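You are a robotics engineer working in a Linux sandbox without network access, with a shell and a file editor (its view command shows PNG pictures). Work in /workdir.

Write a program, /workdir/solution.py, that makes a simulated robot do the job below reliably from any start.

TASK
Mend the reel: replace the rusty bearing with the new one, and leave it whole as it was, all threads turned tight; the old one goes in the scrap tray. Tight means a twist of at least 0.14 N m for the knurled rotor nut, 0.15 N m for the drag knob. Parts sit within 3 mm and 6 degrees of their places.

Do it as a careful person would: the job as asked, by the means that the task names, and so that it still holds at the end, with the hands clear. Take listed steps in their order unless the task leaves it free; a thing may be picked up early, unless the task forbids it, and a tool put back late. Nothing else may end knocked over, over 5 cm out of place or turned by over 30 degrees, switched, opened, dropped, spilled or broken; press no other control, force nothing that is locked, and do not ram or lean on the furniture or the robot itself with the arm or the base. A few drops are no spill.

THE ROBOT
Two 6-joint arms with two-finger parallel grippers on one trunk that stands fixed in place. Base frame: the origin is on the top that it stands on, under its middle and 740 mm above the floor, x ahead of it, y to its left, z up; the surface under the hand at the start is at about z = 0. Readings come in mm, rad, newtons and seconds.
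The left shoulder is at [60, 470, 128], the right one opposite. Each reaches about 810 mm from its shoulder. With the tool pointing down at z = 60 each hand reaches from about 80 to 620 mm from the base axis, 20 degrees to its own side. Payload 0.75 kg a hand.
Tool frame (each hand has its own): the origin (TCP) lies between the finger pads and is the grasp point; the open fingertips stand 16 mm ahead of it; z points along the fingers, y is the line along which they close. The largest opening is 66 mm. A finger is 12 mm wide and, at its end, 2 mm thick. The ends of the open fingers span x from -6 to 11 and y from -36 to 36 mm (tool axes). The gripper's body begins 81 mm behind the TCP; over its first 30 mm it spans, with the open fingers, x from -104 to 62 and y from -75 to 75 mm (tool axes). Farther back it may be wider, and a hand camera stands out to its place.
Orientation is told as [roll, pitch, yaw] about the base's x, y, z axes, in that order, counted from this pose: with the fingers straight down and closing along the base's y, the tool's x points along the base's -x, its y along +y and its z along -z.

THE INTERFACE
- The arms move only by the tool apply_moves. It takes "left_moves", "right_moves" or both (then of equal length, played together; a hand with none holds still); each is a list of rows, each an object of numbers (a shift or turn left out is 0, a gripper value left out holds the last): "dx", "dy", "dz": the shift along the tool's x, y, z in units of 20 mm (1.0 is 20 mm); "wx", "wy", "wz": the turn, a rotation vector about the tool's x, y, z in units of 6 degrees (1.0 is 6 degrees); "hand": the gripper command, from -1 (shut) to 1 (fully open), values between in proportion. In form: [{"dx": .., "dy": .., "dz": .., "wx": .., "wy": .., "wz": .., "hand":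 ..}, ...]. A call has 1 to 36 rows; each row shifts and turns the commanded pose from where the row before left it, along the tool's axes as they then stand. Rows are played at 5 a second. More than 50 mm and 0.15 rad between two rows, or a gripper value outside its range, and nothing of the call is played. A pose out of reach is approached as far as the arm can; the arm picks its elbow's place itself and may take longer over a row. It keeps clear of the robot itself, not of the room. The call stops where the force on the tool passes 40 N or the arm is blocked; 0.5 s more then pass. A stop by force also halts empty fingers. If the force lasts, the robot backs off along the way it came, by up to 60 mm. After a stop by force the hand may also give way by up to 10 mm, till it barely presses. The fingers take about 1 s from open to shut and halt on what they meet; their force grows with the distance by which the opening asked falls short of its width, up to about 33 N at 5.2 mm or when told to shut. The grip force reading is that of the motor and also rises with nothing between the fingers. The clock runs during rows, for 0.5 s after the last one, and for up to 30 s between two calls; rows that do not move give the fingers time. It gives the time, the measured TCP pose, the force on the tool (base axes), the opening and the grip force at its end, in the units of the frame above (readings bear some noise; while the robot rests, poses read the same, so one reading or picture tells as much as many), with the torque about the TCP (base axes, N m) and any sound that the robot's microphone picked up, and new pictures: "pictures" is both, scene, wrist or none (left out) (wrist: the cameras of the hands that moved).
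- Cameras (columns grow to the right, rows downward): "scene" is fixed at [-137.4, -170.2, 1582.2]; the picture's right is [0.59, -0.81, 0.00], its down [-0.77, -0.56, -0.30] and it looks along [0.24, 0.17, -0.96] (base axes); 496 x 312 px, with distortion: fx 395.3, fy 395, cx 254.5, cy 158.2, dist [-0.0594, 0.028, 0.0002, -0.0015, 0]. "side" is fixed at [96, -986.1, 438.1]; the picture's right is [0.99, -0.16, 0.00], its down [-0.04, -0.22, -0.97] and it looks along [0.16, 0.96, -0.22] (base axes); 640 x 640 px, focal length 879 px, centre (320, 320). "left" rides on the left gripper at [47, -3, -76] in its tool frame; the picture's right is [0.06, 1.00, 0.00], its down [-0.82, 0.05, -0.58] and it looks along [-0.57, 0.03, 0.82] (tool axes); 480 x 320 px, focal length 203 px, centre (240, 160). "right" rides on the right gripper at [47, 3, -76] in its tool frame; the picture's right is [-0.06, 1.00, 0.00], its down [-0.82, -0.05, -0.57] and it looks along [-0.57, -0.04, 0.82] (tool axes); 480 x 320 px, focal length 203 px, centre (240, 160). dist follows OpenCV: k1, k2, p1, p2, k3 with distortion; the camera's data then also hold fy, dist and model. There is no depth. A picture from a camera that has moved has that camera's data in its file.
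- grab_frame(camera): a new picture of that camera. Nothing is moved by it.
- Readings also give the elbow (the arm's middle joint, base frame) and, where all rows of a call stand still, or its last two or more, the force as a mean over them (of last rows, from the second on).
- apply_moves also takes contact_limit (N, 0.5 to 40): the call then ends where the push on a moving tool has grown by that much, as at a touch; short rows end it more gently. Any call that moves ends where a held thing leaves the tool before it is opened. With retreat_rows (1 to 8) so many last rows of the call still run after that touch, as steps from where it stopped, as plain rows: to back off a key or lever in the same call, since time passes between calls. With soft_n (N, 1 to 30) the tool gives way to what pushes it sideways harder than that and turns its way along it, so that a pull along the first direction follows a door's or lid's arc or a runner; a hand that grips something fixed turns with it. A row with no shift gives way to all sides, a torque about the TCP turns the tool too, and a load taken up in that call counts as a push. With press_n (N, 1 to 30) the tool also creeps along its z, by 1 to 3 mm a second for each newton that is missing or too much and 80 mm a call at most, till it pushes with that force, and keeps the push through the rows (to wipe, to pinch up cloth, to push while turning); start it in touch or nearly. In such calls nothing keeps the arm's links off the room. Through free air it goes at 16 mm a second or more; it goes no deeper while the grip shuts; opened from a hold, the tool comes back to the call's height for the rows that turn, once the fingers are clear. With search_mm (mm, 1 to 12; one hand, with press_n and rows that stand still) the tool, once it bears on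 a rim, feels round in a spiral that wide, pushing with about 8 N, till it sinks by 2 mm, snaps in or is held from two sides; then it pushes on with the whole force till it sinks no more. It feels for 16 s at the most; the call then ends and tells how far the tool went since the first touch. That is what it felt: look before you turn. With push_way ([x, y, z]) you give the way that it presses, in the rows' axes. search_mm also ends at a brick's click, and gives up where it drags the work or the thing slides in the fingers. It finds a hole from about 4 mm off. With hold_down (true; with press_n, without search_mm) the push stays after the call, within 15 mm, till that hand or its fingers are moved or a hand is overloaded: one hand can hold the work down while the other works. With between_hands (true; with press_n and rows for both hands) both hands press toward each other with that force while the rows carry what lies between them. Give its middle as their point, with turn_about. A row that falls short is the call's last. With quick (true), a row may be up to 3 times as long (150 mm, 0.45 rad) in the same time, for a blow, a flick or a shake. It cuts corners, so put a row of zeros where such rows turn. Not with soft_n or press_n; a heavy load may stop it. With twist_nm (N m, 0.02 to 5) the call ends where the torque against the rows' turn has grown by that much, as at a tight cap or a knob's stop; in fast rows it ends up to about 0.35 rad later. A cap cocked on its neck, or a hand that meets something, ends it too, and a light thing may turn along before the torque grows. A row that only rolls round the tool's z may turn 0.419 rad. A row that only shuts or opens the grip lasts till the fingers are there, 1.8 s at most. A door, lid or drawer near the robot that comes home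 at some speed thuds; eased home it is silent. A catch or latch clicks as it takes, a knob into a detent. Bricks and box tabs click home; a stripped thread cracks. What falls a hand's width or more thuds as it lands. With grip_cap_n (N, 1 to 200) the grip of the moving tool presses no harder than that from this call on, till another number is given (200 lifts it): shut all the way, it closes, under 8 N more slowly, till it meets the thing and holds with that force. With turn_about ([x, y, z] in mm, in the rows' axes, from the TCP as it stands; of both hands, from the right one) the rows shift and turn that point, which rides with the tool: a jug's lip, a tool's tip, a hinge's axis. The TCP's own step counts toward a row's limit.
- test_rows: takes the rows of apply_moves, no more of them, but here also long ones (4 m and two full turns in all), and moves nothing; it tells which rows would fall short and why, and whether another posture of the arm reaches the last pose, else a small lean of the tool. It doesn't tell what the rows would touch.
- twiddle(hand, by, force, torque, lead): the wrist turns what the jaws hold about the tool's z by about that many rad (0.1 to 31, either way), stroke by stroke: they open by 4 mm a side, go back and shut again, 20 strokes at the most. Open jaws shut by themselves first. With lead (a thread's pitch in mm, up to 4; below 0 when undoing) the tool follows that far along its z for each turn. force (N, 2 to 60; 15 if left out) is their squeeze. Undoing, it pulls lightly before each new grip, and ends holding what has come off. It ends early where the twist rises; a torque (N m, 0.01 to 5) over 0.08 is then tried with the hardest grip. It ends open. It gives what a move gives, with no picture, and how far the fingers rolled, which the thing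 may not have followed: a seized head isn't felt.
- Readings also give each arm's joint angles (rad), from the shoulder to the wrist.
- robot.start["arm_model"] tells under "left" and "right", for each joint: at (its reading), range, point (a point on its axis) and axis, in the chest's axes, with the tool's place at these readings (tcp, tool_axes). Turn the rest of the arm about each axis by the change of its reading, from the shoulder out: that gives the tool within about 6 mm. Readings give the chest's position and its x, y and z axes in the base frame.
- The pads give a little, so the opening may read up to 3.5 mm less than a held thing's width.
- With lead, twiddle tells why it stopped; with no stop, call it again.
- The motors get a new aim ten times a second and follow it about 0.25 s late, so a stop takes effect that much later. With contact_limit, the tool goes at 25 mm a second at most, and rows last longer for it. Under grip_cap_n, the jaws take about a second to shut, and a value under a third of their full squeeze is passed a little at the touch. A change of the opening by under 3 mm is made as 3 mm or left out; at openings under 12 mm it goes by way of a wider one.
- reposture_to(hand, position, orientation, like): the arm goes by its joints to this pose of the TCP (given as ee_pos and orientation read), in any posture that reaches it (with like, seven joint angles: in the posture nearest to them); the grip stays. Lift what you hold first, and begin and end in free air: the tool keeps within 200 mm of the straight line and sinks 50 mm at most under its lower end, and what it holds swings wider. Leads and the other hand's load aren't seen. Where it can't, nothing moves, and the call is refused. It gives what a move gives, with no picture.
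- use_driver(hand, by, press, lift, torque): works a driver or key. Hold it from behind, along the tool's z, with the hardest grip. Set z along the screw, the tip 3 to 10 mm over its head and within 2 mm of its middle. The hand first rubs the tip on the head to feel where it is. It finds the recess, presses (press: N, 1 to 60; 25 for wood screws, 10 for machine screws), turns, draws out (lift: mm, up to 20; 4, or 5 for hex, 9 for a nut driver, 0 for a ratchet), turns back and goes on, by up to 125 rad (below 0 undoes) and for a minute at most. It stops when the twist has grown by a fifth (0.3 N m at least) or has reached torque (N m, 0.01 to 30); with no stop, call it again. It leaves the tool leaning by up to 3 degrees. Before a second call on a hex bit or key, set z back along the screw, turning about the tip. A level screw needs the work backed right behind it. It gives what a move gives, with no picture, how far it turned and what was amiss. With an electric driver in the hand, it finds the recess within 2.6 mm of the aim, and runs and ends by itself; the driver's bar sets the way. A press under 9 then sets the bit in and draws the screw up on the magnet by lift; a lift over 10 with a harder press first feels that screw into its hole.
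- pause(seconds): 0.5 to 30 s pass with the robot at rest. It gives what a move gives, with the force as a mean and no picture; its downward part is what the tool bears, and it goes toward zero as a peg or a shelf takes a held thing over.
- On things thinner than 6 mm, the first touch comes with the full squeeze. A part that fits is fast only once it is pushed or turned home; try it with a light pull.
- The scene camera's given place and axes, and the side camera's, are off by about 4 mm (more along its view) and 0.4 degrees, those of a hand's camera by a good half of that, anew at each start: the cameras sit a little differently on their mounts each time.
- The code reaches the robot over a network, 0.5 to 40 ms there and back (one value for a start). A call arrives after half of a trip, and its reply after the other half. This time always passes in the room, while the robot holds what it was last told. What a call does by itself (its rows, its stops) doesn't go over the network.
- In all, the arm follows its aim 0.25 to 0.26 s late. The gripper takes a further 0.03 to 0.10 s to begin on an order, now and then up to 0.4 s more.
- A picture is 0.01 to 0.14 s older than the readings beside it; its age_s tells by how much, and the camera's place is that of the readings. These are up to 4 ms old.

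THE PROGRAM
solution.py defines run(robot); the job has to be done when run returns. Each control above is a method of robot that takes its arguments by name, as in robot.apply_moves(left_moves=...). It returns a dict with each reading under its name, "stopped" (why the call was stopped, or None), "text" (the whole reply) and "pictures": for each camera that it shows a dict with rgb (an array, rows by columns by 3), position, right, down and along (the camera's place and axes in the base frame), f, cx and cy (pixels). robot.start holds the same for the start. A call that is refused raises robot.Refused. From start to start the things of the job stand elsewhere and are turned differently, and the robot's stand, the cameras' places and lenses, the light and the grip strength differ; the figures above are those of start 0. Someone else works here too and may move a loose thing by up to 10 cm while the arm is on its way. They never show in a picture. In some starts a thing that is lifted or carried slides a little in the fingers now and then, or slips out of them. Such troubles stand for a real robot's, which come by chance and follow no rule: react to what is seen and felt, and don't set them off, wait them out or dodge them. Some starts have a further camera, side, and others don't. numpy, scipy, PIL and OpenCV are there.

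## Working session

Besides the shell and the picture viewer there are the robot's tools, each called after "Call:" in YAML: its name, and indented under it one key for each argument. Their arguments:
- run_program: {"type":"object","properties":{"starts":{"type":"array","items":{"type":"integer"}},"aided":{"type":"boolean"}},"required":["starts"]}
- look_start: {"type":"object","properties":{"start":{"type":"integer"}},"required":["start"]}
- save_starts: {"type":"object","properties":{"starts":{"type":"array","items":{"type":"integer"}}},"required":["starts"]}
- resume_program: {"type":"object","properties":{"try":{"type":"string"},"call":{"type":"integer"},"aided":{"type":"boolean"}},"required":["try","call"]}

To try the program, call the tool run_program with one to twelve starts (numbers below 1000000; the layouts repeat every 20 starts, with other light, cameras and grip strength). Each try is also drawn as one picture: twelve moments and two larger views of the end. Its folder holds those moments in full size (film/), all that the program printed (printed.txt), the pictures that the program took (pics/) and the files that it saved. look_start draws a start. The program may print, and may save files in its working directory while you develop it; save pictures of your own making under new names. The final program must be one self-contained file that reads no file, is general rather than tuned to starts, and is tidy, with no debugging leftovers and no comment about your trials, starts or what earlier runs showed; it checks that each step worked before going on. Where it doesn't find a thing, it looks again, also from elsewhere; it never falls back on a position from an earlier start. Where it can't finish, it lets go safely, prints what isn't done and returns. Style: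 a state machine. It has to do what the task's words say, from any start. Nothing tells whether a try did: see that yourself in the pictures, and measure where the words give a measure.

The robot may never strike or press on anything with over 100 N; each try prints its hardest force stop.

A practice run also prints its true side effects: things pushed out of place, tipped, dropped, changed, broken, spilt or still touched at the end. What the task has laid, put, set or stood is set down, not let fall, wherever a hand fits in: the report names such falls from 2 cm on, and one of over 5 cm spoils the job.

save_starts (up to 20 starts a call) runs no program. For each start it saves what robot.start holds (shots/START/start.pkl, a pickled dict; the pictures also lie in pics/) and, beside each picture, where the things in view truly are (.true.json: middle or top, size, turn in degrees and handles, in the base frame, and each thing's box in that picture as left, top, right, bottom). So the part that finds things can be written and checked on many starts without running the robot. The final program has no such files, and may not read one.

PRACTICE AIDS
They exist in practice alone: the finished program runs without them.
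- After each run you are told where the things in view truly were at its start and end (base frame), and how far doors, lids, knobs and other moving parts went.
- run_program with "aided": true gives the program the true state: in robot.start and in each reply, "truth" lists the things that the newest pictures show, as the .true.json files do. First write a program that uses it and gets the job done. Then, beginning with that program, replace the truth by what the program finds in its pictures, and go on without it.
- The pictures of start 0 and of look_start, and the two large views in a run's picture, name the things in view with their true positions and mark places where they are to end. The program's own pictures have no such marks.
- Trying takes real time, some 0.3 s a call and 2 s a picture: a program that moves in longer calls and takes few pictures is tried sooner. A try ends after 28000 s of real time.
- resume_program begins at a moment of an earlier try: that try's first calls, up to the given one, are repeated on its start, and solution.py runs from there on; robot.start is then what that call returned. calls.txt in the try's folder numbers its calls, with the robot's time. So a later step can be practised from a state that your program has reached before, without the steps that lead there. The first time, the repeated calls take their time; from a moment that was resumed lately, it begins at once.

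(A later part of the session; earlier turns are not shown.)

```bash
cd /workdir && cat src/35_cal.py src/40_arm.py
```

```text
class Calibration:
    """A Kalman filter for what the readings do not tell: the true poses of a tool and of its camera.

    The state holds the camera's seat (6), the joints' offsets (6), the sag of shoulder and elbow (2),
    a shift of the whole arm (3) and a slow drift of that shift over the table (9).
    """

    STRAY = spread(0.3, 0.3, 0.3, 0.1 * DEG, 0.1 * DEG, 0.1 * DEG)

    def __init__(self, linkage, mount):
        self.linkage, self.mount = linkage, mount
        self.middle = vec(250, 0.25 * linkage.shoulder[1], 200)
        self.cov = spread(2, 2, 3, *[0.25 * DEG] * 3, *vec(1.2, 0.8, 0.8, 2.5, 1.5, 3, 0.5, 0.5) * DEG,
                          10, 10, 10, *[0.7] * 9)
        self.state = np.zeros(len(self.cov))
        shift = self.effect(tool_pose(self.middle, 0))[:3]
        self.cov = np.linalg.inv(np.linalg.inv(self.cov) + shift.T @ np.linalg.inv(spread(7, 7, 4)) @ shift)

    def effect(self, read):
        """The tool's twist for a change of each state."""
        jacobian = self.linkage.forward(self.linkage.joints(read))[1]
        shift = np.eye(6, 3)
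        return np.hstack([np.zeros((6, 6)), jacobian, jacobian[:, 1:3] * jacobian[2, 1:3] / 400, shift,
                          np.kron((read.p - self.middle) / 200, shift)])

    def tool(self, read):
        return read.moved(self.effect(read) @ self.state)

    def reading(self, tool):
        """The pose that is read when the tool truly stands at this one."""
        read = tool
        for _ in range(3):
            read = tool.moved(-self.effect(read) @ self.state)
        return read

    def camera(self, read):
        return self.tool(read) @ Pose(np.zeros(3)).moved(self.state[:6]) @ self.mount

    def sway(self, read, thing, held):
        """How a thing seems to move in the picture for a change of each state, and the scatter of that."""
        tool = self.tool(read)
        lever = np.eye(6)
        lever[:3, 3:] = -skew(thing.p - tool.p)
        effect = self.effect(read) * (not held)
        effect[:, :6] = np.kron(np.eye(2), tool.R)
        return -lever @ effect, lever @ self.STRAY @ lever.T

    def doubt(self, read, thing, held=False):
        """The covariance of where a thing at a known pose seems to be."""
        sway, stray = self.sway(read, thing, held)
        return sway @ self.cov @ sway.T + 4 * stray

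    def learn(self, read, view, found, thing=None):
        """Takes in a fit of a fixed thing whose pose is known, or else of the fingers."""
        relative = view.pose.inverse() @ found.pose
        before, prior = self.state, np.linalg.inv(self.cov)
        for _ in range(3):
            known = thing or self.tool(read)
            sway, stray = self.sway(read, known, thing is None)
            damping = np.linalg.inv(np.eye(6) + found.weight @ stray)
            pull = damping @ (found.weight @ (self.camera(read) @ relative).minus(known) + found.pull)
            self.cov = np.linalg.inv(prior + sway.T @ damping @ found.weight @ sway)
            self.state = self.state + self.cov @ (sway.T @ pull + prior @ (before - self.state))


# ---------------------------------------------------------------- moving an arm

def station_poses(stations):
    """Tool positions and axes for stations: rows of x, y, z, yaw and lean."""
    stations = np.asarray(stations, float)
    axes = Rotation.from_euler("ZY", stations[..., 3:] * [1, -1]).as_matrix() @ TOOL_DOWN
    return stations[..., :3], axes


def station_of(tool, near):
    """The station of a tool pose, with the yaw that lies nearest to near."""
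    yaw = near + wrap(np.arctan2(-tool.R[0, 1], tool.R[1, 1]) - near)
    return np.r_[tool.p, yaw, np.arctan2(-tool.R[2, 0], -tool.R[2, 2])]


def raised(station, by):
    return station + vec(0, 0, by, 0, 0)


def at_height(station, z):
    return raised(station, z - station[2])


class Play:
    """A Kalman filter for how far each joint's aim must lead it before it moves.

    The state holds the error of the aim as it is reckoned here (6), each joint's sag (6) and friction (6),
    and how much the shoulder's sag and friction grow with the reach (2).
    """

    WANDER = vec(0.8, 2.2, 2.2, 1.2, 2.2, 1.8) / 1000
    NOISE = vec(1, 2, 2.5, 2, 3.5, 3.5) / 1000

    def __init__(self, linkage):
        self.linkage = linkage
        self.state = np.r_[np.zeros(6), 0, -16, -6, 0, -1, 0, 2, 17, 9, 2, 4, 4, -6, 2.5] / 1000
        self.cov = spread(*np.r_[np.zeros(6), 0.3, 5, 3, 1, 2, 1, 1, 3, 2.5, 1, 1.5, 1.5, 2, 1.5] / 1000)

    def restart(self, position):
        """The aim has been set anew, to about the pose that is read at this position."""
        lever = np.eye(6)
        lever[:3, 3:] = skew(position)
        self.state[:6] = self.cov[:6] = self.cov[:, :6] = 0
        self.cov[:6, :6] = lever @ spread(3, 3, 3, 0.01, 0.01, 0.01) @ lever.T

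    def effect(self, joints, ways):
        pose, jacobian = self.linkage.forward(joints)
        lever = np.eye(6)
        lever[:3, 3:] = -skew(pose.p)
        load = np.eye(6)[1] * (-jacobian[2, 1] - 400) / 100
        return np.c_[np.linalg.solve(jacobian, lever), np.eye(6), np.diag(ways), load, load * ways]

    def lead(self, joints, ways):
        return self.effect(joints, ways) @ self.state

    def forget(self, way):
        self.cov += min(way / 100 + 0.02, 1.5) * spread(*np.zeros(6), *self.WANDER, *0.15 * self.WANDER, 0, 0)

    def learn(self, joints, ways, leads):
        for row, lead, noise in itertools.compress(zip(self.effect(joints, ways), leads, self.NOISE), ways):
            scatter = np.sqrt(row @ self.cov @ row + noise ** 2)
            gain = self.cov @ row / scatter ** 2
            self.state += gain * np.clip(wrap(lead) - row @ self.state, -2.5 * scatter, 2.5 * scatter)
            self.cov -= np.outer(gain, row @ self.cov)


class Arm:
    """Moves one hand between stations, in true coordinates, making up for the joints' friction."""

    STILL = vec(0.7, 1.5, 1.5, 3, 3, 5) / 1000

    def __init__(self, robot, side, readings):
        self.robot, self.side, self.readings = robot, side, readings
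        self.linkage = Linkage(readings["arm_model"][side], readings["chest position"])
        self.calibration = Calibration(self.linkage, self.read.inverse() @ View(readings["pictures"][side]).pose)
        self.play = Play(self.linkage)
        self.play.restart(self.read.p)
        self.aim = self.read
        self.calibrated = False

    def value(self, name):
        return self.readings[f"{self.side}_{name}"]

    @property
    def read(self):
        turn = Rotation.from_euler("xyz", self.value("orientation")).as_matrix()
        return Pose(vec(*self.value("ee_pos")), turn @ TOOL_DOWN)

    @property
    def tool(self):
        return self.calibration.tool(self.read)

    @property
    def width(self):
        return self.value("width")

    @property
    def joints(self):
        return self.linkage.joints(self.read)

    @property
    def station(self):
        return station_of(self.tool, self.joints[0] - self.joints[5])

    def readings_at(self, stations):
        """Nearly the positions and axes that are read at these stations."""
        position, axes = station_poses(stations)
        last = Pose(position[-1], axes[-1])
        read = self.calibration.reading(last)
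        return position + read.p - last.p, read.R @ last.R.T @ axes

    def limbs(self, stations, stretch=0.0):
        """Points along the arm's links at each station, and whether it is within easy reach plus the stretch."""
        linkage, (position, axes) = self.linkage, self.readings_at(stations)
        joints, elbow, wrist = linkage.inverse(position, axes)
        out = wrist - linkage.shoulder
        reached = ((norm(out) < linkage.span + stretch) & (norm(out[:, :2]) > 160 - stretch)
                   & (abs(joints[:, 0] - stations[:, 3]) < 2.9 + stretch / 100)
                   & ((joints > linkage.low + 0.02) & (joints < linkage.high - 0.02)).all(1))
        chain = [wrist + 70 * axes[..., 2], wrist, elbow, linkage.shoulder + 0 * elbow]
        points = [a + share * (b - a) for a, b in zip(chain, chain[1:]) for share in np.arange(0, 1, 0.125)]
        return np.stack(points, 1) + (stations[:, :3] - position)[:, None], reached

    def within_reach(self, stations):
        """The station or stations, drawn in toward the shoulder as far as is needed."""
        position, axes = self.readings_at(np.atleast_2d(stations))
        out = position - self.linkage.hand * axes[..., 2] - self.linkage.shoulder
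        room = np.sqrt(np.maximum((self.linkage.span - 1) ** 2 - out[:, 2:] ** 2, 0))
        shift = out[:, :2] * np.maximum(1 - room / norm(out[:, :2])[:, None], 0)
        return stations - np.pad(shift, ((0, 0), (0, 3))).reshape(np.shape(stations))

    def bearing(self, point):
        """The way from the shoulder to a point, seen from above."""
        return np.arctan2(*(point[:2] - self.linkage.shoulder[:2])[::-1])

    def send(self, rows, **options):
        """Plays rows; tells whether they were ended by the twist_nm given in the options."""
        for first in range(0, len(rows), 36):
            self.readings = self.robot.apply_moves(**{f"{self.side}_moves": rows[first:first + 36]}, **options)
            reason = self.readings["stopped"]
            if reason:
                self.aim = self.read
                self.play.restart(self.aim.p)
                if "twist_nm" in options and "torque" in reason:
                    return True
                raise Trouble(f"the {self.side} arm was {reason}")
        return False

    def rows_to(self, aim):
        twist = (self.aim.inverse() @ aim).minus(Pose(np.zeros(3)))
        count = int(max(norm(twist[:3]) / 48, norm(twist[3:]) / 0.145)) + 1
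        self.aim = aim
        turn = twist[3:] / count
        return [dict(zip(("dx", "dy", "dz", "wx", "wy", "wz"),
                         np.r_[twist[:3] @ rot(turn * i) / count / 20, turn / (6 * DEG)].tolist()))
                for i in range(count)]

    def glide(self, *targets, step=30.0, trust=8.0):
        """Goes straight from station to station, easing in at the last.

        A miss of less than trust is put down to friction and learnt from; a larger one to a touch.
        """
        here, path = self.station, []
        start = here
        for target in targets:
            count = int(max(norm(target[:3] - here[:3]) / step, abs(target[3:] - here[3:]).max() / 0.11) - 0.05) + 1
            path += list(np.linspace(here, target, count + 1)[1:])
            here = target
        if len(path) > 1:
            path[-1:] = [here + (path[-2] - here) * share for share in (0.5, 0.2, 0)]
        passed, aim, ways, rows = self.joints, self.linkage.joints(self.aim), np.zeros(6), []
        for station in path:
            joints = self.linkage.joints(self.calibration.reading(Pose(*station_poses(station))))
            moves = abs(joints - passed) > self.STILL
            ways = np.where(moves, np.sign(joints - passed), ways)
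            passed = np.where(moves, joints, passed)
            aim = np.where(ways != 0, joints + self.play.lead(joints, ways), aim)
            rows += self.rows_to(self.linkage.forward(aim)[0])
        self.send(rows)
        self.play.forget(norm(here[:3] - start[:3]))
        if norm(self.station[:3] - here[:3]) < trust:
            self.play.learn(self.joints, ways, aim - self.joints)

    def settle(self, target, within=0.6):
        """Corrects till the hand stands at a station."""
        for _ in range(5):
            miss = abs(self.station - target)
            if norm(miss[:2]) < within and miss[2] < 2 * within and miss[3:].max() < 2 * DEG:
                break
            self.glide(target)

    def creep(self, target, step=3.0, lag=4.0):
        """Sinks or rises to a station in short steps; tells whether something held it back."""
        z = self.station[2]
        way = np.sign(target[2] - z)
        for z in np.linspace(z, target[2], int(abs(target[2] - z) / step) + 2)[1:]:
            self.glide(at_height(target, z), trust=2.5)
            if way * (z - self.station[2]) > lag:
                return True
        return False

    def slack(self):
        """Rows that take the push out of the joints and leave the hand where it is."""
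        return self.rows_to(self.linkage.forward(self.joints + self.play.lead(self.joints, np.zeros(6)))[0])

    def roll(self, angle, step=0.4, **options):
        """Turns the hand about its own axis, anticlockwise from above."""
        count = int(abs(angle) / step) + 1
        self.aim = self.aim @ Pose(np.zeros(3), rot(-angle * UP))
        return self.send([{"wz": -angle / count / (6 * DEG)}] * count, **options)

    def grip(self, width, force=200):
        self.send(self.slack() + [{"hand": float(np.clip(width / 33 - 1, -1, 1))}], grip_cap_n=force)

    def look(self):
        """A picture from the hand's camera, with its true pose; at first the fingers in it tell how it sits."""
        self.send([{"dz": 0.0}], pictures="wrist")
        view, calibration = View(self.readings["pictures"][self.side]), self.calibration
        view.pose = calibration.camera(self.read)
        if not self.calibrated:
            doubt = calibration.doubt(self.read, self.tool, held=True)
            calibration.learn(self.read, view, fit(view, lambda eye: finger_outline(self.width), self.tool, doubt, 500, 3))
            view.pose = calibration.camera(self.read)
        blind_fingers(view, self.tool, self.width)
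        return view
```

```bash
cd /workdir && cat src/50_things.py src/55_spot.py
```

```text
# ---------------------------------------------------------------- the things of the job

@dataclass
class Solid:
    """A rounded box that stands on the table; its two x faces may slope inward."""
    pose: Pose
    x: tuple = (0, 0)
    y: tuple = (0, 0)
    radius: float = 0.0
    top: float = 0.0
    slopes: tuple = (0, 0)

    def distance(self, points):
        x, y, z = np.moveaxis(self.pose.local(points), -1, 0)
        level = np.clip(z, 0, self.top)
        dx = np.maximum(self.x[0] + self.slopes[0] * level - x, x - self.x[1] + self.slopes[1] * level)
        dy = np.maximum(self.y[0] - y, y - self.y[1])
        flat = np.hypot(np.maximum(dx, 0), np.maximum(dy, 0)) + np.minimum(np.maximum(dx, dy), 0) - self.radius
        over = z - self.top
        return np.hypot(np.maximum(flat, 0), np.maximum(over, 0)) + np.minimum(np.maximum(flat, over), 0)

    def corners(self):
        rim = ring(self.radius, 0, 12).points
        corners = [(x, y, z) for z in (0, self.top) for x in self.x + vec(z, -z) * self.slopes for y in self.y]
        return self.pose.apply(np.vstack([rim + corner for corner in corners]))


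@dataclass(eq=False)
class Part:
    """A round part that rides on the reel's shaft. Its heights count from its foot."""
    name: str
    seat: float             # the height of its foot when it is home
    height: float
    width: float            # where the fingers take it
    grip: float             # the TCP's height then
    rings: tuple            # radius and height of each round edge
    body: tuple             # radius, bottom and top of each cylinder that it is made of
    tilts: tuple            # at which it may come to rest, in degrees; none over 90 if both its ends are alike
    thread: float = 0.0     # the length of its thread
    clarity: float = 0.85   # the share of its outline that shows in a picture, as a rule
    blue: tuple = (0, 99)   # the limits of blue over red where it is bluest
    pose: Pose = None
    place: str = "shaft"    # or "hand", "table", "tray", "lost"
    home: bool = True       # on its seat, and tight if it has a thread
    handled: int = 0        # how often it has been gone for
    blanks: tuple = ()      # points at which it has been looked for in vain
    by_faces: bool = False  # whether it lies on its side and is taken by its two ends
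    keyed = False           # whether its turn about the shaft matters

    @property
    def over(self):
        """How far it stands over its seat."""
        return round(self.pose.p[2] - self.seat, 3)

    @property
    def span(self):
        """Its size between the fingers."""
        return self.height if self.by_faces else self.width

    def top(self, pose):
        """The height of what the fingers have to pass."""
        return pose.apply(self.corners())[:, 2].max()

    def fits(self, width):
        """Whether fingers that have shut to this width can be holding it."""
        return self.span - 7 < width < self.span + 2

    def shows(self, found, share):
        """Whether a fit has found this share of what shows of it as a rule."""
        return found.support > share * self.clarity and found.count > 22

    def evidence(self, view, found):
        """How strongly a fit's edges and colours speak for it: about 12 from close by, 3 for a mere likeness."""
        on, around = view.colours(found.pose.apply(Part.corners(self)))
        if min(len(on), len(around)) < 20 or not self.blue[0] < np.percentile(on[:, 2] / on[:, 0], 80) < self.blue[1]:
            return 0.0
        ratios = np.log(on[:, None] / around)
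        contrast = np.median(np.percentile(norm(ratios - ratios.mean(2, keepdims=True) / 2), 5, axis=1))
        in_view = view.sees(view.project(found.pose.apply(self.outline(found.pose.local(view.pose.p)).points))).mean()
        return (found.count * max(found.support / self.clarity - 0.55, 0) * np.clip(2.5 * in_view - 0.75, 0, 1)
                * np.clip(1.4 * contrast - 0.07, 0.2 * (self.width > 50), 0.35))

    def middle(self, pose):
        return pose.apply(UP * self.height / 2)

    def outline(self, eye):
        """Its round edges and its flanks; an edge within a face is lost where the eye only grazes that."""
        edges = [ring(radius, z, 48 if radius > 10 else 16) for radius, z in self.rings
                 if abs(eye[2] - z) > 0.3 * norm(eye) or not any(r > radius and abs(h - z) < 1 for r, h in self.rings)]
        away = norm(eye[:2])
        for radius, bottom, top in self.body:
            if radius > 10 and away > 0.6 * abs(eye[2] - top) + radius:
                for side in (-1, 1):
                    foot = rot(side * np.arccos(radius / away) * UP) @ vec(*eye[:2], 0) * radius / away
                    edges.append(edge(foot + UP * (bottom + 1), foot + UP * (top - 1), int((top - bottom) / 1.6)))
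        outline = sum(edges[1:], edges[0])
        return outline[~hidden(eye, outline.points, self.cylinders())]

    def cylinders(self, foot=(0, 0, 0)):
        return [(foot[0], foot[1], radius - 0.3, foot[2] + bottom + 0.3, foot[2] + top - 0.3)
                for radius, bottom, top in self.body]

    def corners(self):
        return np.vstack([ring(radius, z, 12).points for radius, *ends in self.body for z in ends])

    def solid(self, pose):
        middle, corners = self.middle(pose), pose.apply(self.corners())
        return Solid(upright(*middle[:2]), radius=norm((corners - middle)[:, :2]).max(), top=self.top(pose))

    def resting(self, axes, point):
        """Its pose with these axes when it rests on the ground at this point."""
        foot = point - axes[:, 2] * self.height / 2
        return Pose(vec(*foot[:2], point[2] - (self.corners() @ axes[2]).min()), axes)

    def holds(self):
        """The ways to take it, as its pose and whether by its faces; on its side, either of two like ends may be its top."""
        if abs(self.pose.R[2, 2]) > 0.2:
            return [(self.pose, False)]
        swapped = Pose(self.pose.apply(UP * self.height), rot(np.pi * UP) @ self.pose.R)
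        return [(self.pose, False), (self.pose, True)] + [(swapped, False)] * (max(self.tilts) == 90)

    def doubt(self, pose, shift, turn=4 * DEG):
        """The covariance of a resting pose whose place and turn are known so well."""
        if tipped(pose):
            return spread(shift, shift, 2, 4 * DEG, 4 * DEG, turn)
        return spread(shift, shift, 1, 0.5 * DEG, 0.5 * DEG, self.keyed * turn + 1e-3)

    def fit_resting(self, view, point, shift):
        """The best fit among all the ways in which it may rest near this point of the ground."""
        fits = []
        for tilt in self.tilts:
            for turn in range(-90, 90, 30) if self.keyed else range(0, 360, 30 if tilt % 180 else 360):
                guess = self.resting(rot(UP * (heading(self.pose) + turn * DEG)) @ rot([0, tilt * DEG, 0]), point)
                cov = self.doubt(guess, shift, 12 * DEG)
                fits.append(fit(view, self.outline, guess, cov, 300 if tilt % 180 else 900, 2))
                fits[-1].merit -= 4 * (0 < tilt < 90)
        return max(fits, key=lambda found: found.merit)


class Rotor(Part):
    """A cup with two arms along its x and the bail between them, toward its -y."""

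    keyed = True
    BAIL = vec(47.6, 56.6, 52.5)    # its two half axes and its height

    def bail(self):
        wire = ring(1, 0, 64)[36:61]
        return Outline(wire.points * self.BAIL + UP * self.BAIL, wire.ways * self.BAIL / self.BAIL[1], wire.kinds)

    def outline(self, eye):
        edges = []
        for side, y in itertools.product((-1, 1), (-8.3, 8.3)):
            edges.append(edge((side * 35, y, 58), (side * 42, y, 58), 4))
            for x, in_front in ((34, side * eye[0] < 34), (42, side * eye[0] > 42)):
                if in_front != ((eye[1] - y) * y > 0):
                    edges.append(edge((side * x, y, 26), (side * x, y, 56), 10))
        wire = self.bail()
        across = np.cross(wire.ways, eye - wire.points)
        for side in (-1.1, 1.1):
            edges.append(Outline(wire.points + side * across / norm(across)[:, None], wire.ways, wire.kinds))
        extra = sum(edges[1:], edges[0])
        return super().outline(eye) + extra[~hidden(eye, extra.points, self.cylinders())]

    def top(self, pose):
        return super().top(pose) if tipped(pose) else pose.p[2] + self.rings[0][1]

    def corners(self):
        arms = list(itertools.product((-50, 50), (-8, 8), (46, 59))) + list(itertools.product((-42, 42), (-8, 8), (20,)))
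        return np.vstack([super().corners(), self.bail().points[::3], arms])

    def solid(self, pose):
        if tipped(pose):
            return super().solid(pose)
        return Solid(upright(*pose.p[:2], 0, heading(pose)), (0, 0), (-10, 0), 48, pose.p[2] + self.height)


def tipped(pose):
    """Whether a part's axis is far from plumb."""
    return norm(pose.R[:2, 2]) > 0.12


def heading(pose):
    """The way that a thing points, seen from above: that of its x, or of its axis if it is tipped."""
    x, y, _ = pose.R[:, 2 if tipped(pose) else 0]
    return np.arctan2(y, x)


def squared(held):
    """A part's pose in the tool frame once the fingers have shut on it and centred it between them."""
    axis = held.R[:, 2]
    return Pose(held.p * [1, 0, 1], rot(np.cross(axis, axis * [1, 0, 1])) @ held.R)


def reel_parts():
    """The parts on the shaft from the bottom up, and the new bearing."""
    races = tuple(itertools.product((6.25, 8.36, 11.9), (0, 16)))
    bearing = (95, 16, 27.5, 23.5, ((13.9, 0.2), (13.7, 15.6), *races), ((13.9, 0, 16),), (0, 25, 90))
    stack = [
        Part("rusty bearing", *bearing, blue=(0, 0.97)),
        Rotor("rotor", 90, 60, 56, 28, ((23.5, 29.5), (6.17, 29.5), (27.6, 24.3), (27.4, 0.5), (20, 0)),
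              ((25, 20, 29), (27.4, 0, 24)), (0,), clarity=0.7),
        Part("rotor nut", 119, 36, 27, 39, ((10.85, 0.4), (6.16, 0), (13.1, 20.4), (13.1, 36), (6.16, 35.9)),
             ((11, 0, 20), (13.4, 20, 36)), (0, 90, 180), thread=6),
        Part("spool", 126, 46, 57.5, 44, ((28.65, 0.6), (15, 0), (28.85, 45.5), (3.43, 46)), ((28.8, 0, 45),),
             (0, 90, 180)),
        Part("drag pack", 172, 12, 31.5, 19.5, ((15.75, 0.8), (3.45, 0), (15.45, 12), (3.45, 12)), ((15.8, 0, 12),),
             (0, 25, 90)),
        Part("drag knob", 184, 28, 39, 18, ((19.55, 0.6), (3.45, 0), (18.4, 12.8)), ((19.3, 0, 13), (5, 13, 28)),
             (0, 25, 90, 128, 180), thread=6, clarity=0.73)]
    return stack, Part("new bearing", *bearing, blue=(0.73, 99), place="table", home=False)


PLATE_X, PLATE_Y, PLATE_TOP = (-39.1, 129.6), (-64.3, 64.3), 6.7
CORK = vec(99.8, 0, 148)
SLEEVE_TOP, SHAFT_TOP = 158.0, 194.0
TRAY_FLOOR = 4.0
PITCH = 1.0


def rectangle(x, y):
    return [(x[0], y[0]), (x[1], y[0]), (x[1], y[1]), (x[0], y[1])]


def stand_outline(eye):
    """The green plate with its screws and the rod's cork end, about the foot of the reel's axis."""
    outline = ring(13.8, CORK[2], 32, CORK[:2])
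    corners = rectangle(PLATE_X, PLATE_Y)
    facing = (eye[1] < PLATE_Y[0], eye[0] > PLATE_X[1], eye[1] > PLATE_Y[1], eye[0] < PLATE_X[0])
    for a, b, near in zip(corners, corners[1:] + corners[:1], facing):
        z = 2.2 if near else PLATE_TOP
        outline = outline + edge((*a, z), (*b, z), 30, "green")
    for screw in rectangle((-26.6, 117.1), (-51.9, 51.9)):
        outline = outline + ring(6.95, 7.9, 10, screw)
    return outline


def stand_solids(reel):
    """Plate, gear housing, sleeve, shaft, rod and crank."""
    return [Solid(reel, PLATE_X, PLATE_Y, 0, 10), Solid(reel, radius=30, top=95),
            Solid(reel, radius=6, top=SLEEVE_TOP), Solid(reel, radius=3, top=SHAFT_TOP),
            Solid(reel, (0, 100), (0, 0), 8, 80), Solid(reel, (100, 100), (0, 0), 16, CORK[2]),
            Solid(reel, (-60, 0), (35, 55), 6, 60), Solid(reel, (-62, -62), (60, 80), 14, 60)]


def robot_solids():
    """The trunk's foot, its joint and its pole, which leans back; and each arm's plate and the box behind it."""
    solids = [Solid(upright(0, 0), radius=55, top=60), Solid(upright(0, 0), radius=40, top=110),
              Solid(upright(27, 0), radius=28, top=600, slopes=(-0.36, 0.36))]
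    for y in (-470, 470):
        solids += [Solid(upright(60, y), radius=105, top=30), Solid(upright(60, y), (-190, -60), (-35, 35), 38, 92)]
    return solids


def tray_outline(eye):
    corners = rectangle((-60, 60), (-50, 50))
    facing = (eye[1] < -50, eye[0] > 60, eye[1] > 50, eye[0] < -60)
    edges = []
    for a, b, near in zip(corners, corners[1:] + corners[:1], facing):
        z = 1 if near else 29
        edges.append(edge((*a, z), (*b, z), 24, "red")[3:-3])
    return sum(edges[1:], edges[0])


def tray_solids(tray):
    return [Solid(tray, (a[0], b[0]), (a[1], b[1]), 3, 30)
            for a, b in itertools.combinations(sorted(rectangle((-58, 58), (-48, 48))), 2) if a[0] == b[0] or a[1] == b[1]]


# ---------------------------------------------------------------- finding things from afar by their colours

COLOURS = ("other", "dark", "wood", "white", "grey", "blue", "red", "green")
WORK_AREA = ((-60, 640), (-560, 680))


def grid(x, y, step, z=0.0):
    """Points that fill a rectangle, edges included, at most a step apart."""
    xs, ys = (np.linspace(low, high, int(np.ceil((high - low) / step)) + 1) for low, high in (x, y))
    return np.array([(a, b, z) for a in xs for b in ys])


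def border(x, y, step, z=0.0):
    points = grid(x, y, step, z)
    return points[np.isin(points[:, 0], x) | np.isin(points[:, 1], y)]


def colour_labels(view):
    """Each pixel's place in COLOURS, with the light judged from the table's wood."""
    image = cv2.GaussianBlur(view.rgb, (0, 0), 0.6) + 1
    pixels = view.project(grid((60, 450), (-400, 400), 15))
    table = image[tuple(np.int32(pixels[view.sees(pixels)]).T[::-1])]
    table = table[table[:, 0] > 1.4 * table[:, 2]]
    if len(table) > 20:
        image *= vec(145, 108, 74) / np.median(table, 0)
    red, green, blue = np.moveaxis(image, -1, 0)
    tests = (red < 85, (red > 1.12 * green) & (green > 1.22 * blue), (blue > 120) & (blue > 0.7 * red),
             (blue > 0.75 * red) & (red < 125), (blue > 1.05 * red) & (blue > 45),
             red > 2.1 * green, (green > 1.2 * red) & (green > 1.1 * blue))
    labels = np.zeros(red.shape, int)
    for label, test in enumerate(tests, 1):
        labels[test] = label
    return labels * (view.blind == 0)


@dataclass
class Pattern:
    """How a thing looks from afar: groups of its points, each with what the colours there count."""
    colour: str
    groups: list
    enough: float
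    turn: float = np.pi     # how far it may be turned either way

    def score(self, view, labels, places):
        turns = Rotation.from_euler("z", places[:, 2:]).as_matrix().transpose(0, 2, 1)
        total = 0
        for points, counts in self.groups:
            seen = view.read(labels, view.project(points @ turns + (places * [1, 1, 0])[:, None]))
            total = total + np.array([counts.get(colour, 0) for colour in COLOURS])[seen].mean(1)
        return total

    def spot(self, view):
        """The upright pose on the table that suits the picture best, or None."""
        labels, random = colour_labels(view), np.random.default_rng(0)
        points = self.groups[0][0]
        pixels = np.r_[np.argwhere(labels == COLOURS.index(self.colour))[:, ::-1], [(0, 0)]]
        seeds = view.on_level(pixels, points[:, 2].mean())
        low, high = np.transpose(WORK_AREA)
        seeds = seeds[((seeds[:, :2] > low) & (seeds[:, :2] < high)).all(1)]
        if not len(seeds):
            return None
        places = np.c_[random.choice(seeds, 4000)[:, :2], random.uniform(-self.turn, self.turn, 4000)]
        size = np.ptp(points[:, 1])
        for scatter in (0.2, 0.12, 0.07, 0.04, 0.02, 0.01):
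            best = places[np.argsort(-self.score(view, labels, places))[:50]]
            noise = random.standard_normal((1000, 3)) * vec(size, size, 2) * scatter
            places = np.r_[best, np.tile(best, (20, 1)) + noise]
        scores = self.score(view, labels, places)
        x, y, yaw = places[scores.argmax()]
        return upright(x, y, 0, yaw) if scores.max() > self.enough else None


def leaflet_face(points):
    """Points on the leaflet's sloping face, from their distances up it and across it."""
    up, across, _ = points.T
    return np.c_[LEAFLET_FRONT + up * np.cos(LEAFLET_SLOPE), across, up * np.sin(LEAFLET_SLOPE)]


def leaflet_solids(leaflet):
    return [Solid(leaflet, (LEAFLET_FRONT, 97), (-210, 210), 4, 268, (1 / np.tan(LEAFLET_SLOPE), 0.15))]


LEAFLET_FRONT, LEAFLET_SLOPE = -96.0, 62 * DEG
PATTERNS = {
    "reel": Pattern("green", [(grid((-33, 123), (-58, 58), 12, 6), {"green": 1, "wood": -0.5}),
                              (border((-45, 136), (-70, 70), 10, 4), {"green": -1}),
                              (grid((-15, 15), (-15, 15), 10, 195), {"dark": 0.2, "grey": 0.2, "blue": 0.2, "green": -0.2}),
                              (grid((93, 107), (-7, 7), 7, CORK[2]), {"wood": 0.2, "green": -0.2})], 0.5),
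    "tray": Pattern("red", [(grid((-55, 55), (-45, 45), 10, 24), {"red": 1}),
                            (border((-67, 67), (-57, 57), 10, 24), {"red": -0.7})], 0.6),
    "new bearing": Pattern("grey", [(ring(9, 16, 16).points, {"blue": 1, "grey": 0.7}),
                                    (ring(24, 4, 24).points, {"wood": 1, "green": 0.8, "red": 0.8, "grey": -1})], 1.3),
    "leaflet": Pattern("white", [(leaflet_face(grid((8, 289), (-202, 202), 25)), {"white": 1, "wood": -1}),
                                 (leaflet_face(border((-10, 307), (-220, 220), 16)), {"white": -0.5})], 0.25, 60 * DEG)}


# ---------------------------------------------------------------- searching the table for a part

class Chart:
    """A search for a lost part: how likely it still is at each place of the table, and what has been tried."""

    CELL = 2.5

    def __init__(self, part, solids):
        self.part = part
        self.points = np.moveaxis(np.mgrid[-170:640:self.CELL, -560:680:self.CELL, 10:11], 0, -1)[:, :, 0]
        self.hope = np.exp(-norm((self.points - part.pose.p)[..., :2]) / 120) + 0.01
        for solid in solids:
            self.hope[solid.distance(self.points) < 0] = 0
        self.eyes = []      # where the camera has been
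        self.suspects = []  # points that are worth a closer look
        self.rounds = 0
        self.compared = False

    def near(self, point, radius):
        return norm((self.points - point)[..., :2]) < radius

    def worth(self, points):
        """The weight of a sign at these points: less far from where the part was last, or where it was not found."""
        blanks = sum(norm((points - blank)[..., :2]) < 0.6 * self.part.width for blank in self.part.blanks)
        return 0.5 ** blanks * np.interp(norm((points - self.part.pose.p)[..., :2]), (120, 500), (1, 0.7))

    def next_point(self):
        """The place to look at next."""
        hope = cv2.GaussianBlur(self.hope, (0, 0), 30 / self.CELL) * np.sqrt(self.hope)
        point = self.points[np.unravel_index(hope.argmax(), hope.shape)]
        self.hope[self.near(point, 40)] *= 0.3
        return point

    def compare(self, before, after):
        """Raises the hope where a fixed camera's second view differs from its first over about the part's size."""
        pixels, size = after.project(self.points), self.part.width / self.CELL
        change = cv2.remap(np.log((after.rgb + 10) / (before.rgb + 10)), np.float32(pixels), None, cv2.INTER_LINEAR)
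        change *= (before.sees(pixels) & after.sees(pixels))[..., None]
        change = norm(cv2.GaussianBlur(change, (0, 0), size / 4) - cv2.GaussianBlur(change, (0, 0), size))
        self.hope += 300 * np.maximum(change - 0.1, 0)
        self.compared = True

    def spots(self, view, count=6):
        """The places that differ most from what is round them; the rest of the view counts as searched."""
        pixels, size = view.project(self.points), self.part.width
        seen = view.sees(pixels) & (norm(self.points - view.pose.p) < 480)
        self.hope[seen] *= 0.1
        if not seen.any():
            return
        image = np.uint8(cv2.remap(view.rgb, np.float32(pixels), None, cv2.INTER_LINEAR))
        image[~seen] = np.median(image[seen], 0)
        usual = cv2.medianBlur(image, 2 * int(1.2 * size / self.CELL) + 1)
        odd = np.minimum(norm(np.log((image + 10.0) / (usual + 10.0))), 0.8) * seen
        odd = cv2.GaussianBlur(odd, (0, 0), size / self.CELL / 4) * self.worth(self.points)
        for _ in range(count):
            if odd.max() > 0.11:
                point = self.points[np.unravel_index(odd.argmax(), odd.shape)]
                odd[self.near(point, size)] = 0
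                yield point
```

```bash
cd /workdir && cat src/60_bench.py
```

```text
# ---------------------------------------------------------------- what stands where, and how to keep clear of it

def hand_points(width):
    """Points on a hand's surface, in the tool frame."""
    fingers = [(x, side * (width / 2 + y), 16 - h) for side in (-1, 1) for h in (0, 8, 18, 30, 45, 60, 78)
               for x in np.linspace(-1.5 - 0.365 * h, min(8.2 + 0.2 * h, 18), 3) for y in (0, 2.5 + min(0.44 * h, 27))]
    boxes = (((-34, 16), (-75, 75), 78), ((16, 62), (-13, 13), 62), ((-104, -34), (-25, 25), 88))
    return np.vstack([fingers] + [grid(x, y, 13, -h) for x, y, h in boxes] + [border(x, y, 20, -h - 35) for x, y, h in boxes])


def clearance(arm, stations, points, solids, stretch=0.0):
    """The arm's least distance from the solids at each station; far below zero where it does not reach."""
    limbs, reached = arm.limbs(stations, stretch)
    position, axes = station_poses(stations)
    gaps = np.where(reached, 100.0, -1000.0)
    for solid in solids:
        gaps = np.minimum(gaps, solid.distance(limbs).min(1) - 32)
    for solid in solids + [Solid(upright(*arm.linkage.shoulder[:2]), radius=108, top=180)]:
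        near = reached & (solid.distance(position) < 200)
        surface = points @ axes[near].transpose(0, 2, 1) + position[near, None]
        gaps[near] = np.minimum(gaps[near], solid.distance(surface).min(1))
    return gaps


def along(stations, step):
    """Evenly spaced stations on the straight lines from the first given one through the others."""
    legs = [np.linspace(a, b, int(max(norm((b - a)[:3]) / step, abs(b - a)[3:].max() * 275 / step)) + 2)[1:]
            for a, b in zip(stations, stations[1:])]
    return np.vstack(legs)


def ways(arm, start, goal):
    """Ways from one station to another: the plain ones from low to high, and then detours drawn by lot."""
    shoulder, random = arm.linkage.shoulder[:2], np.random.default_rng(0)
    if norm((goal - start)[:2]) < 20 or min(start[2], goal[2]) > 100:
        yield [goal]
    for scatter, z, radius in itertools.product((0, 1, 1, 1, 2, 2, 2), (100, 130, 170, 210, 240, 270, 300, 330),
                                                (None, 330, 230)):
        up, over = (arm.within_reach(at_height(end, max(z, end[2])) + scatter * random.normal(0, (25, 25, 0, 0.4, 0)))
                    for end in (start, goal))
        across = np.linspace(up, over, 7 if radius else 2)
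        if radius:
            radii = np.interp(range(7), (0, 3, 6), (norm(up[:2] - shoulder), radius, norm(over[:2] - shoulder)))
            across[:, :2] = shoulder + (radii * toward(np.linspace(arm.bearing(up), arm.bearing(over), 7))).T
        yield [*across, goal]


def route(arm, goal, points, solids, margin):
    """The first way to the goal that keeps the margin, or as much of it as its two ends keep."""
    start = arm.station
    ends = np.clip(clearance(arm, np.array([start, goal]), points, solids, 11) - 1, -5, margin)
    best, most = None, -np.inf
    for way in ways(arm, start, goal):
        way = np.vstack([arm.within_reach(along([start] + way, 30))[:-1], goal])
        stations = along([start, *way], 11)
        wanted = np.minimum(*(np.minimum(end + 0.25 * norm(stations[:, :3] - at[:3]), margin)
                              for end, at in zip(ends, (start, goal))))
        gaps = clearance(arm, stations, points, solids, 11)
        spare = (gaps - wanted)[norm(stations[:, :3] - start[:3]) > 8].min(initial=0)
        if spare > most + 0.5 or spare >= 0:
            best, most = way, spare
        if spare >= 0:
            break
    if most < 4 - margin:
        raise Trouble(f"the {arm.side} arm has no clear way")
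    return best


class Bench:
    """Where the things of the job are known to be."""

    OPEN = 16       # the fingers open this much wider than a part
    HOVER = 65      # they come down to it from this height over its grip

    def __init__(self):
        self.stack, self.new = reel_parts()
        self.old = self.stack[0]
        self.whole = [self.new] + self.stack[1:]
        self.parts = self.stack + [self.new]
        self.reel = self.tray = self.leaflet = None
        self.shunned = []   # the places on which nothing is to be set down

    def home(self, part, over=0.0):
        return self.reel @ upright(0, 0, part.seat + over)

    def tray_floor(self):
        return self.tray @ upright(0, 0, TRAY_FLOOR)

    def place_reel(self, pose):
        self.reel = pose
        for part in self.stack:
            part.pose = self.home(part)

    def put(self, part, place, pose=None):
        """Notes where a part has got to."""
        self.stack = [other for other in self.stack if other is not part] + [part] * (place == "shaft")
        part.place, part.pose, part.home = place, pose or part.pose, False
        part.by_faces &= place == "hand"

    def next_part(self):
        """The part that is to go onto the shaft now, if any is."""
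        return self.whole[len(self.stack)] if self.old.place == "tray" and self.stack != self.whole else None

    def undone(self):
        return (["the rusty bearing is not in the tray"] * (self.old.place != "tray")
                + [f"the {part.name} is not at its place" + " and tight" * (part.thread > 0)
                   for part in self.whole if not part.home])

    def solids(self, without=None):
        solids = robot_solids()
        for pose, shape in ((self.reel, stand_solids), (self.tray, tray_solids), (self.leaflet, leaflet_solids)):
            solids += shape(pose) if pose else []
        for part in self.parts:
            if part.pose and part is not without and part.place not in ("hand", "lost"):
                solids.append(part.solid(part.pose))
        return solids

    def in_tray(self, point):
        return bool(self.tray) and (abs(self.tray.local(point)[:2]) < (57, 47)).all()

    def ground(self, point):
        """The point of the table, the plate or the tray's floor that lies under this one."""
        on_plate = stand_solids(self.reel)[0].distance(point * [1, 1, 0]) < 0
        return vec(*point[:2], PLATE_TOP if on_plate else TRAY_FLOOR if self.in_tray(point) else 0)

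    def mask(self, view):
        """Blinds a view to the tall things and to the parts whose places are known."""
        for solid in self.solids():
            if solid.top > 10 and not self.in_tray(solid.pose.p) or solid.radius > 10:
                view.cover(solid.corners())

    def mask_shaft(self, view, bottom):
        """Blinds a view to the sleeve and the shaft from this height up."""
        for radius, top in ((6, SLEEVE_TOP), (3, SHAFT_TOP)):
            if bottom < top:
                view.cover(self.reel.apply(np.vstack([ring(radius, z, 12).points for z in (bottom, top)])))

    def reel_outline(self, eye):
        """The stand, and the spool's rim while that is on the shaft."""
        outline = stand_outline(eye)
        cylinders = [(0, 0, 28.5, 30, 95), (100, 0, 13.5, 0, 146)]
        for part in self.parts:
            if part.pose and part.place != "lost":
                cylinders += part.cylinders(self.reel.local(part.pose.p))
            if part.name == "spool" and part in self.stack:
                outline = outline + ring(28.9, 171.3, 60)
        return outline[~hidden(eye, outline.points, cylinders)]

    def vantages(self, arm, point, heights):
        """Clear stations from which the hand's camera has the point in sight, and the camera's place at each."""
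        yaws = arm.bearing(point) + np.arange(-150, 151, 50) * DEG
        stations = arm.within_reach(np.array([(*point[:2] - back * z * toward(yaw), z, yaw, 0)
                                              for z, back, yaw in itertools.product(heights, (0, 0.5), yaws)]))
        position, axes = station_poses(stations)
        eyes, solids = position + axes @ arm.calibration.mount.p, self.solids()
        x, y, z = np.einsum("nij,ni->jn", axes, point - eyes)
        rays = np.linspace(eyes, point, 40)[:-2]
        good = ((-x > 0.08 * z) & (-x < 1.5 * z) & (abs(y) < 0.2 * z)
                & (clearance(arm, stations, hand_points(66), solids) > 14)
                & np.all([solid.distance(rays) > 0 for solid in solids], (0, 1)))
        return stations[good], eyes[good]

    def grasps(self, arm, part, pose, lean=0.0, yaws=None):
        """Stations at which the fingers would stand round the part, and the clearance of the way down to each."""
        if yaws is None:
            yaws = heading(pose) + (np.arange(0, 360, 180 if part.keyed or tipped(pose) else 15) + 90 * part.by_faces) * DEG
        way = arm.bearing(pose.p)
        stations = np.array([grasp_station(part, pose, way + wrap(yaw - way), lean) for yaw in yaws])
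        column = np.vstack([raised(stations, by) for by in (0, 20, 40, self.HOVER)])
        gaps = clearance(arm, column, hand_points(opening(part)), self.solids(without=part))
        return stations, gaps.reshape(4, -1).min(0)

    def best_grasp(self, arm, part, pose, lean, yaws=None):
        """The roomiest grasp, turned as little from the hand's present yaw as may be."""
        stations, gaps = self.grasps(arm, part, pose, lean, yaws)
        return stations[np.argmax(np.minimum(gaps, 14) - 1.5 * abs(stations[:, 3] - arm.station[3]))]

    def free_spot(self, part, takers, cost, margins):
        """The cheapest place on the table with room for the part and for the hands that are to hold it there.

        takers tells the arm, lean and yaws of each of these for a place.
        """
        spots = grid((-10, 450), (-400, 600), 16)
        avoided = self.shunned + [Solid(self.tray, (-55, 55), (-45, 45))]
        avoided += [patch(other.pose.p, 70) for other in self.parts
                    if other is not part and other.place == "table" and (other is self.new or other.pose.R[2, 2] < 0.9)]
        room = np.min([solid.distance(spots) for solid in self.solids(without=part) + avoided], 0)
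        room -= part.solid(upright(0, 0)).radius
        for arm, lean, _ in takers(self.reel.p):
            out = norm((spots - arm.linkage.shoulder)[:, :2])
            room[(out < 180) | (out > 580 + 200 * abs(lean))] = -1
        order = np.argsort(cost(spots))
        for margin in margins:
            for spot in spots[order][room[order] > margin]:
                pose = Pose(spot, self.reel.R)
                if all(self.grasps(arm, part, pose, *how)[1].max() > min(margin, 16) for arm, *how in takers(spot)):
                    return pose
        raise Trouble(f"there is no room on the table for the {part.name}")


def patch(point, radius):
    return Solid(upright(*point[:2]), radius=radius)


def opening(part):
    return min(part.span + Bench.OPEN, 66)


def grasp_station(part, pose, yaw, lean=0.0):
    """Threaded parts are taken on the wrist's axis, the others nearer the middle of the fingertips."""
    pad = vec(3 if lean or tipped(pose) else 0 if part.thread else 1.2, 0, 11)
    point = part.middle(pose) if part.by_faces else pose.apply(UP * (part.grip - pad[2]))
    return np.r_[point - tool_pose(np.zeros(3), yaw, lean).apply(pad), yaw, lean]
```

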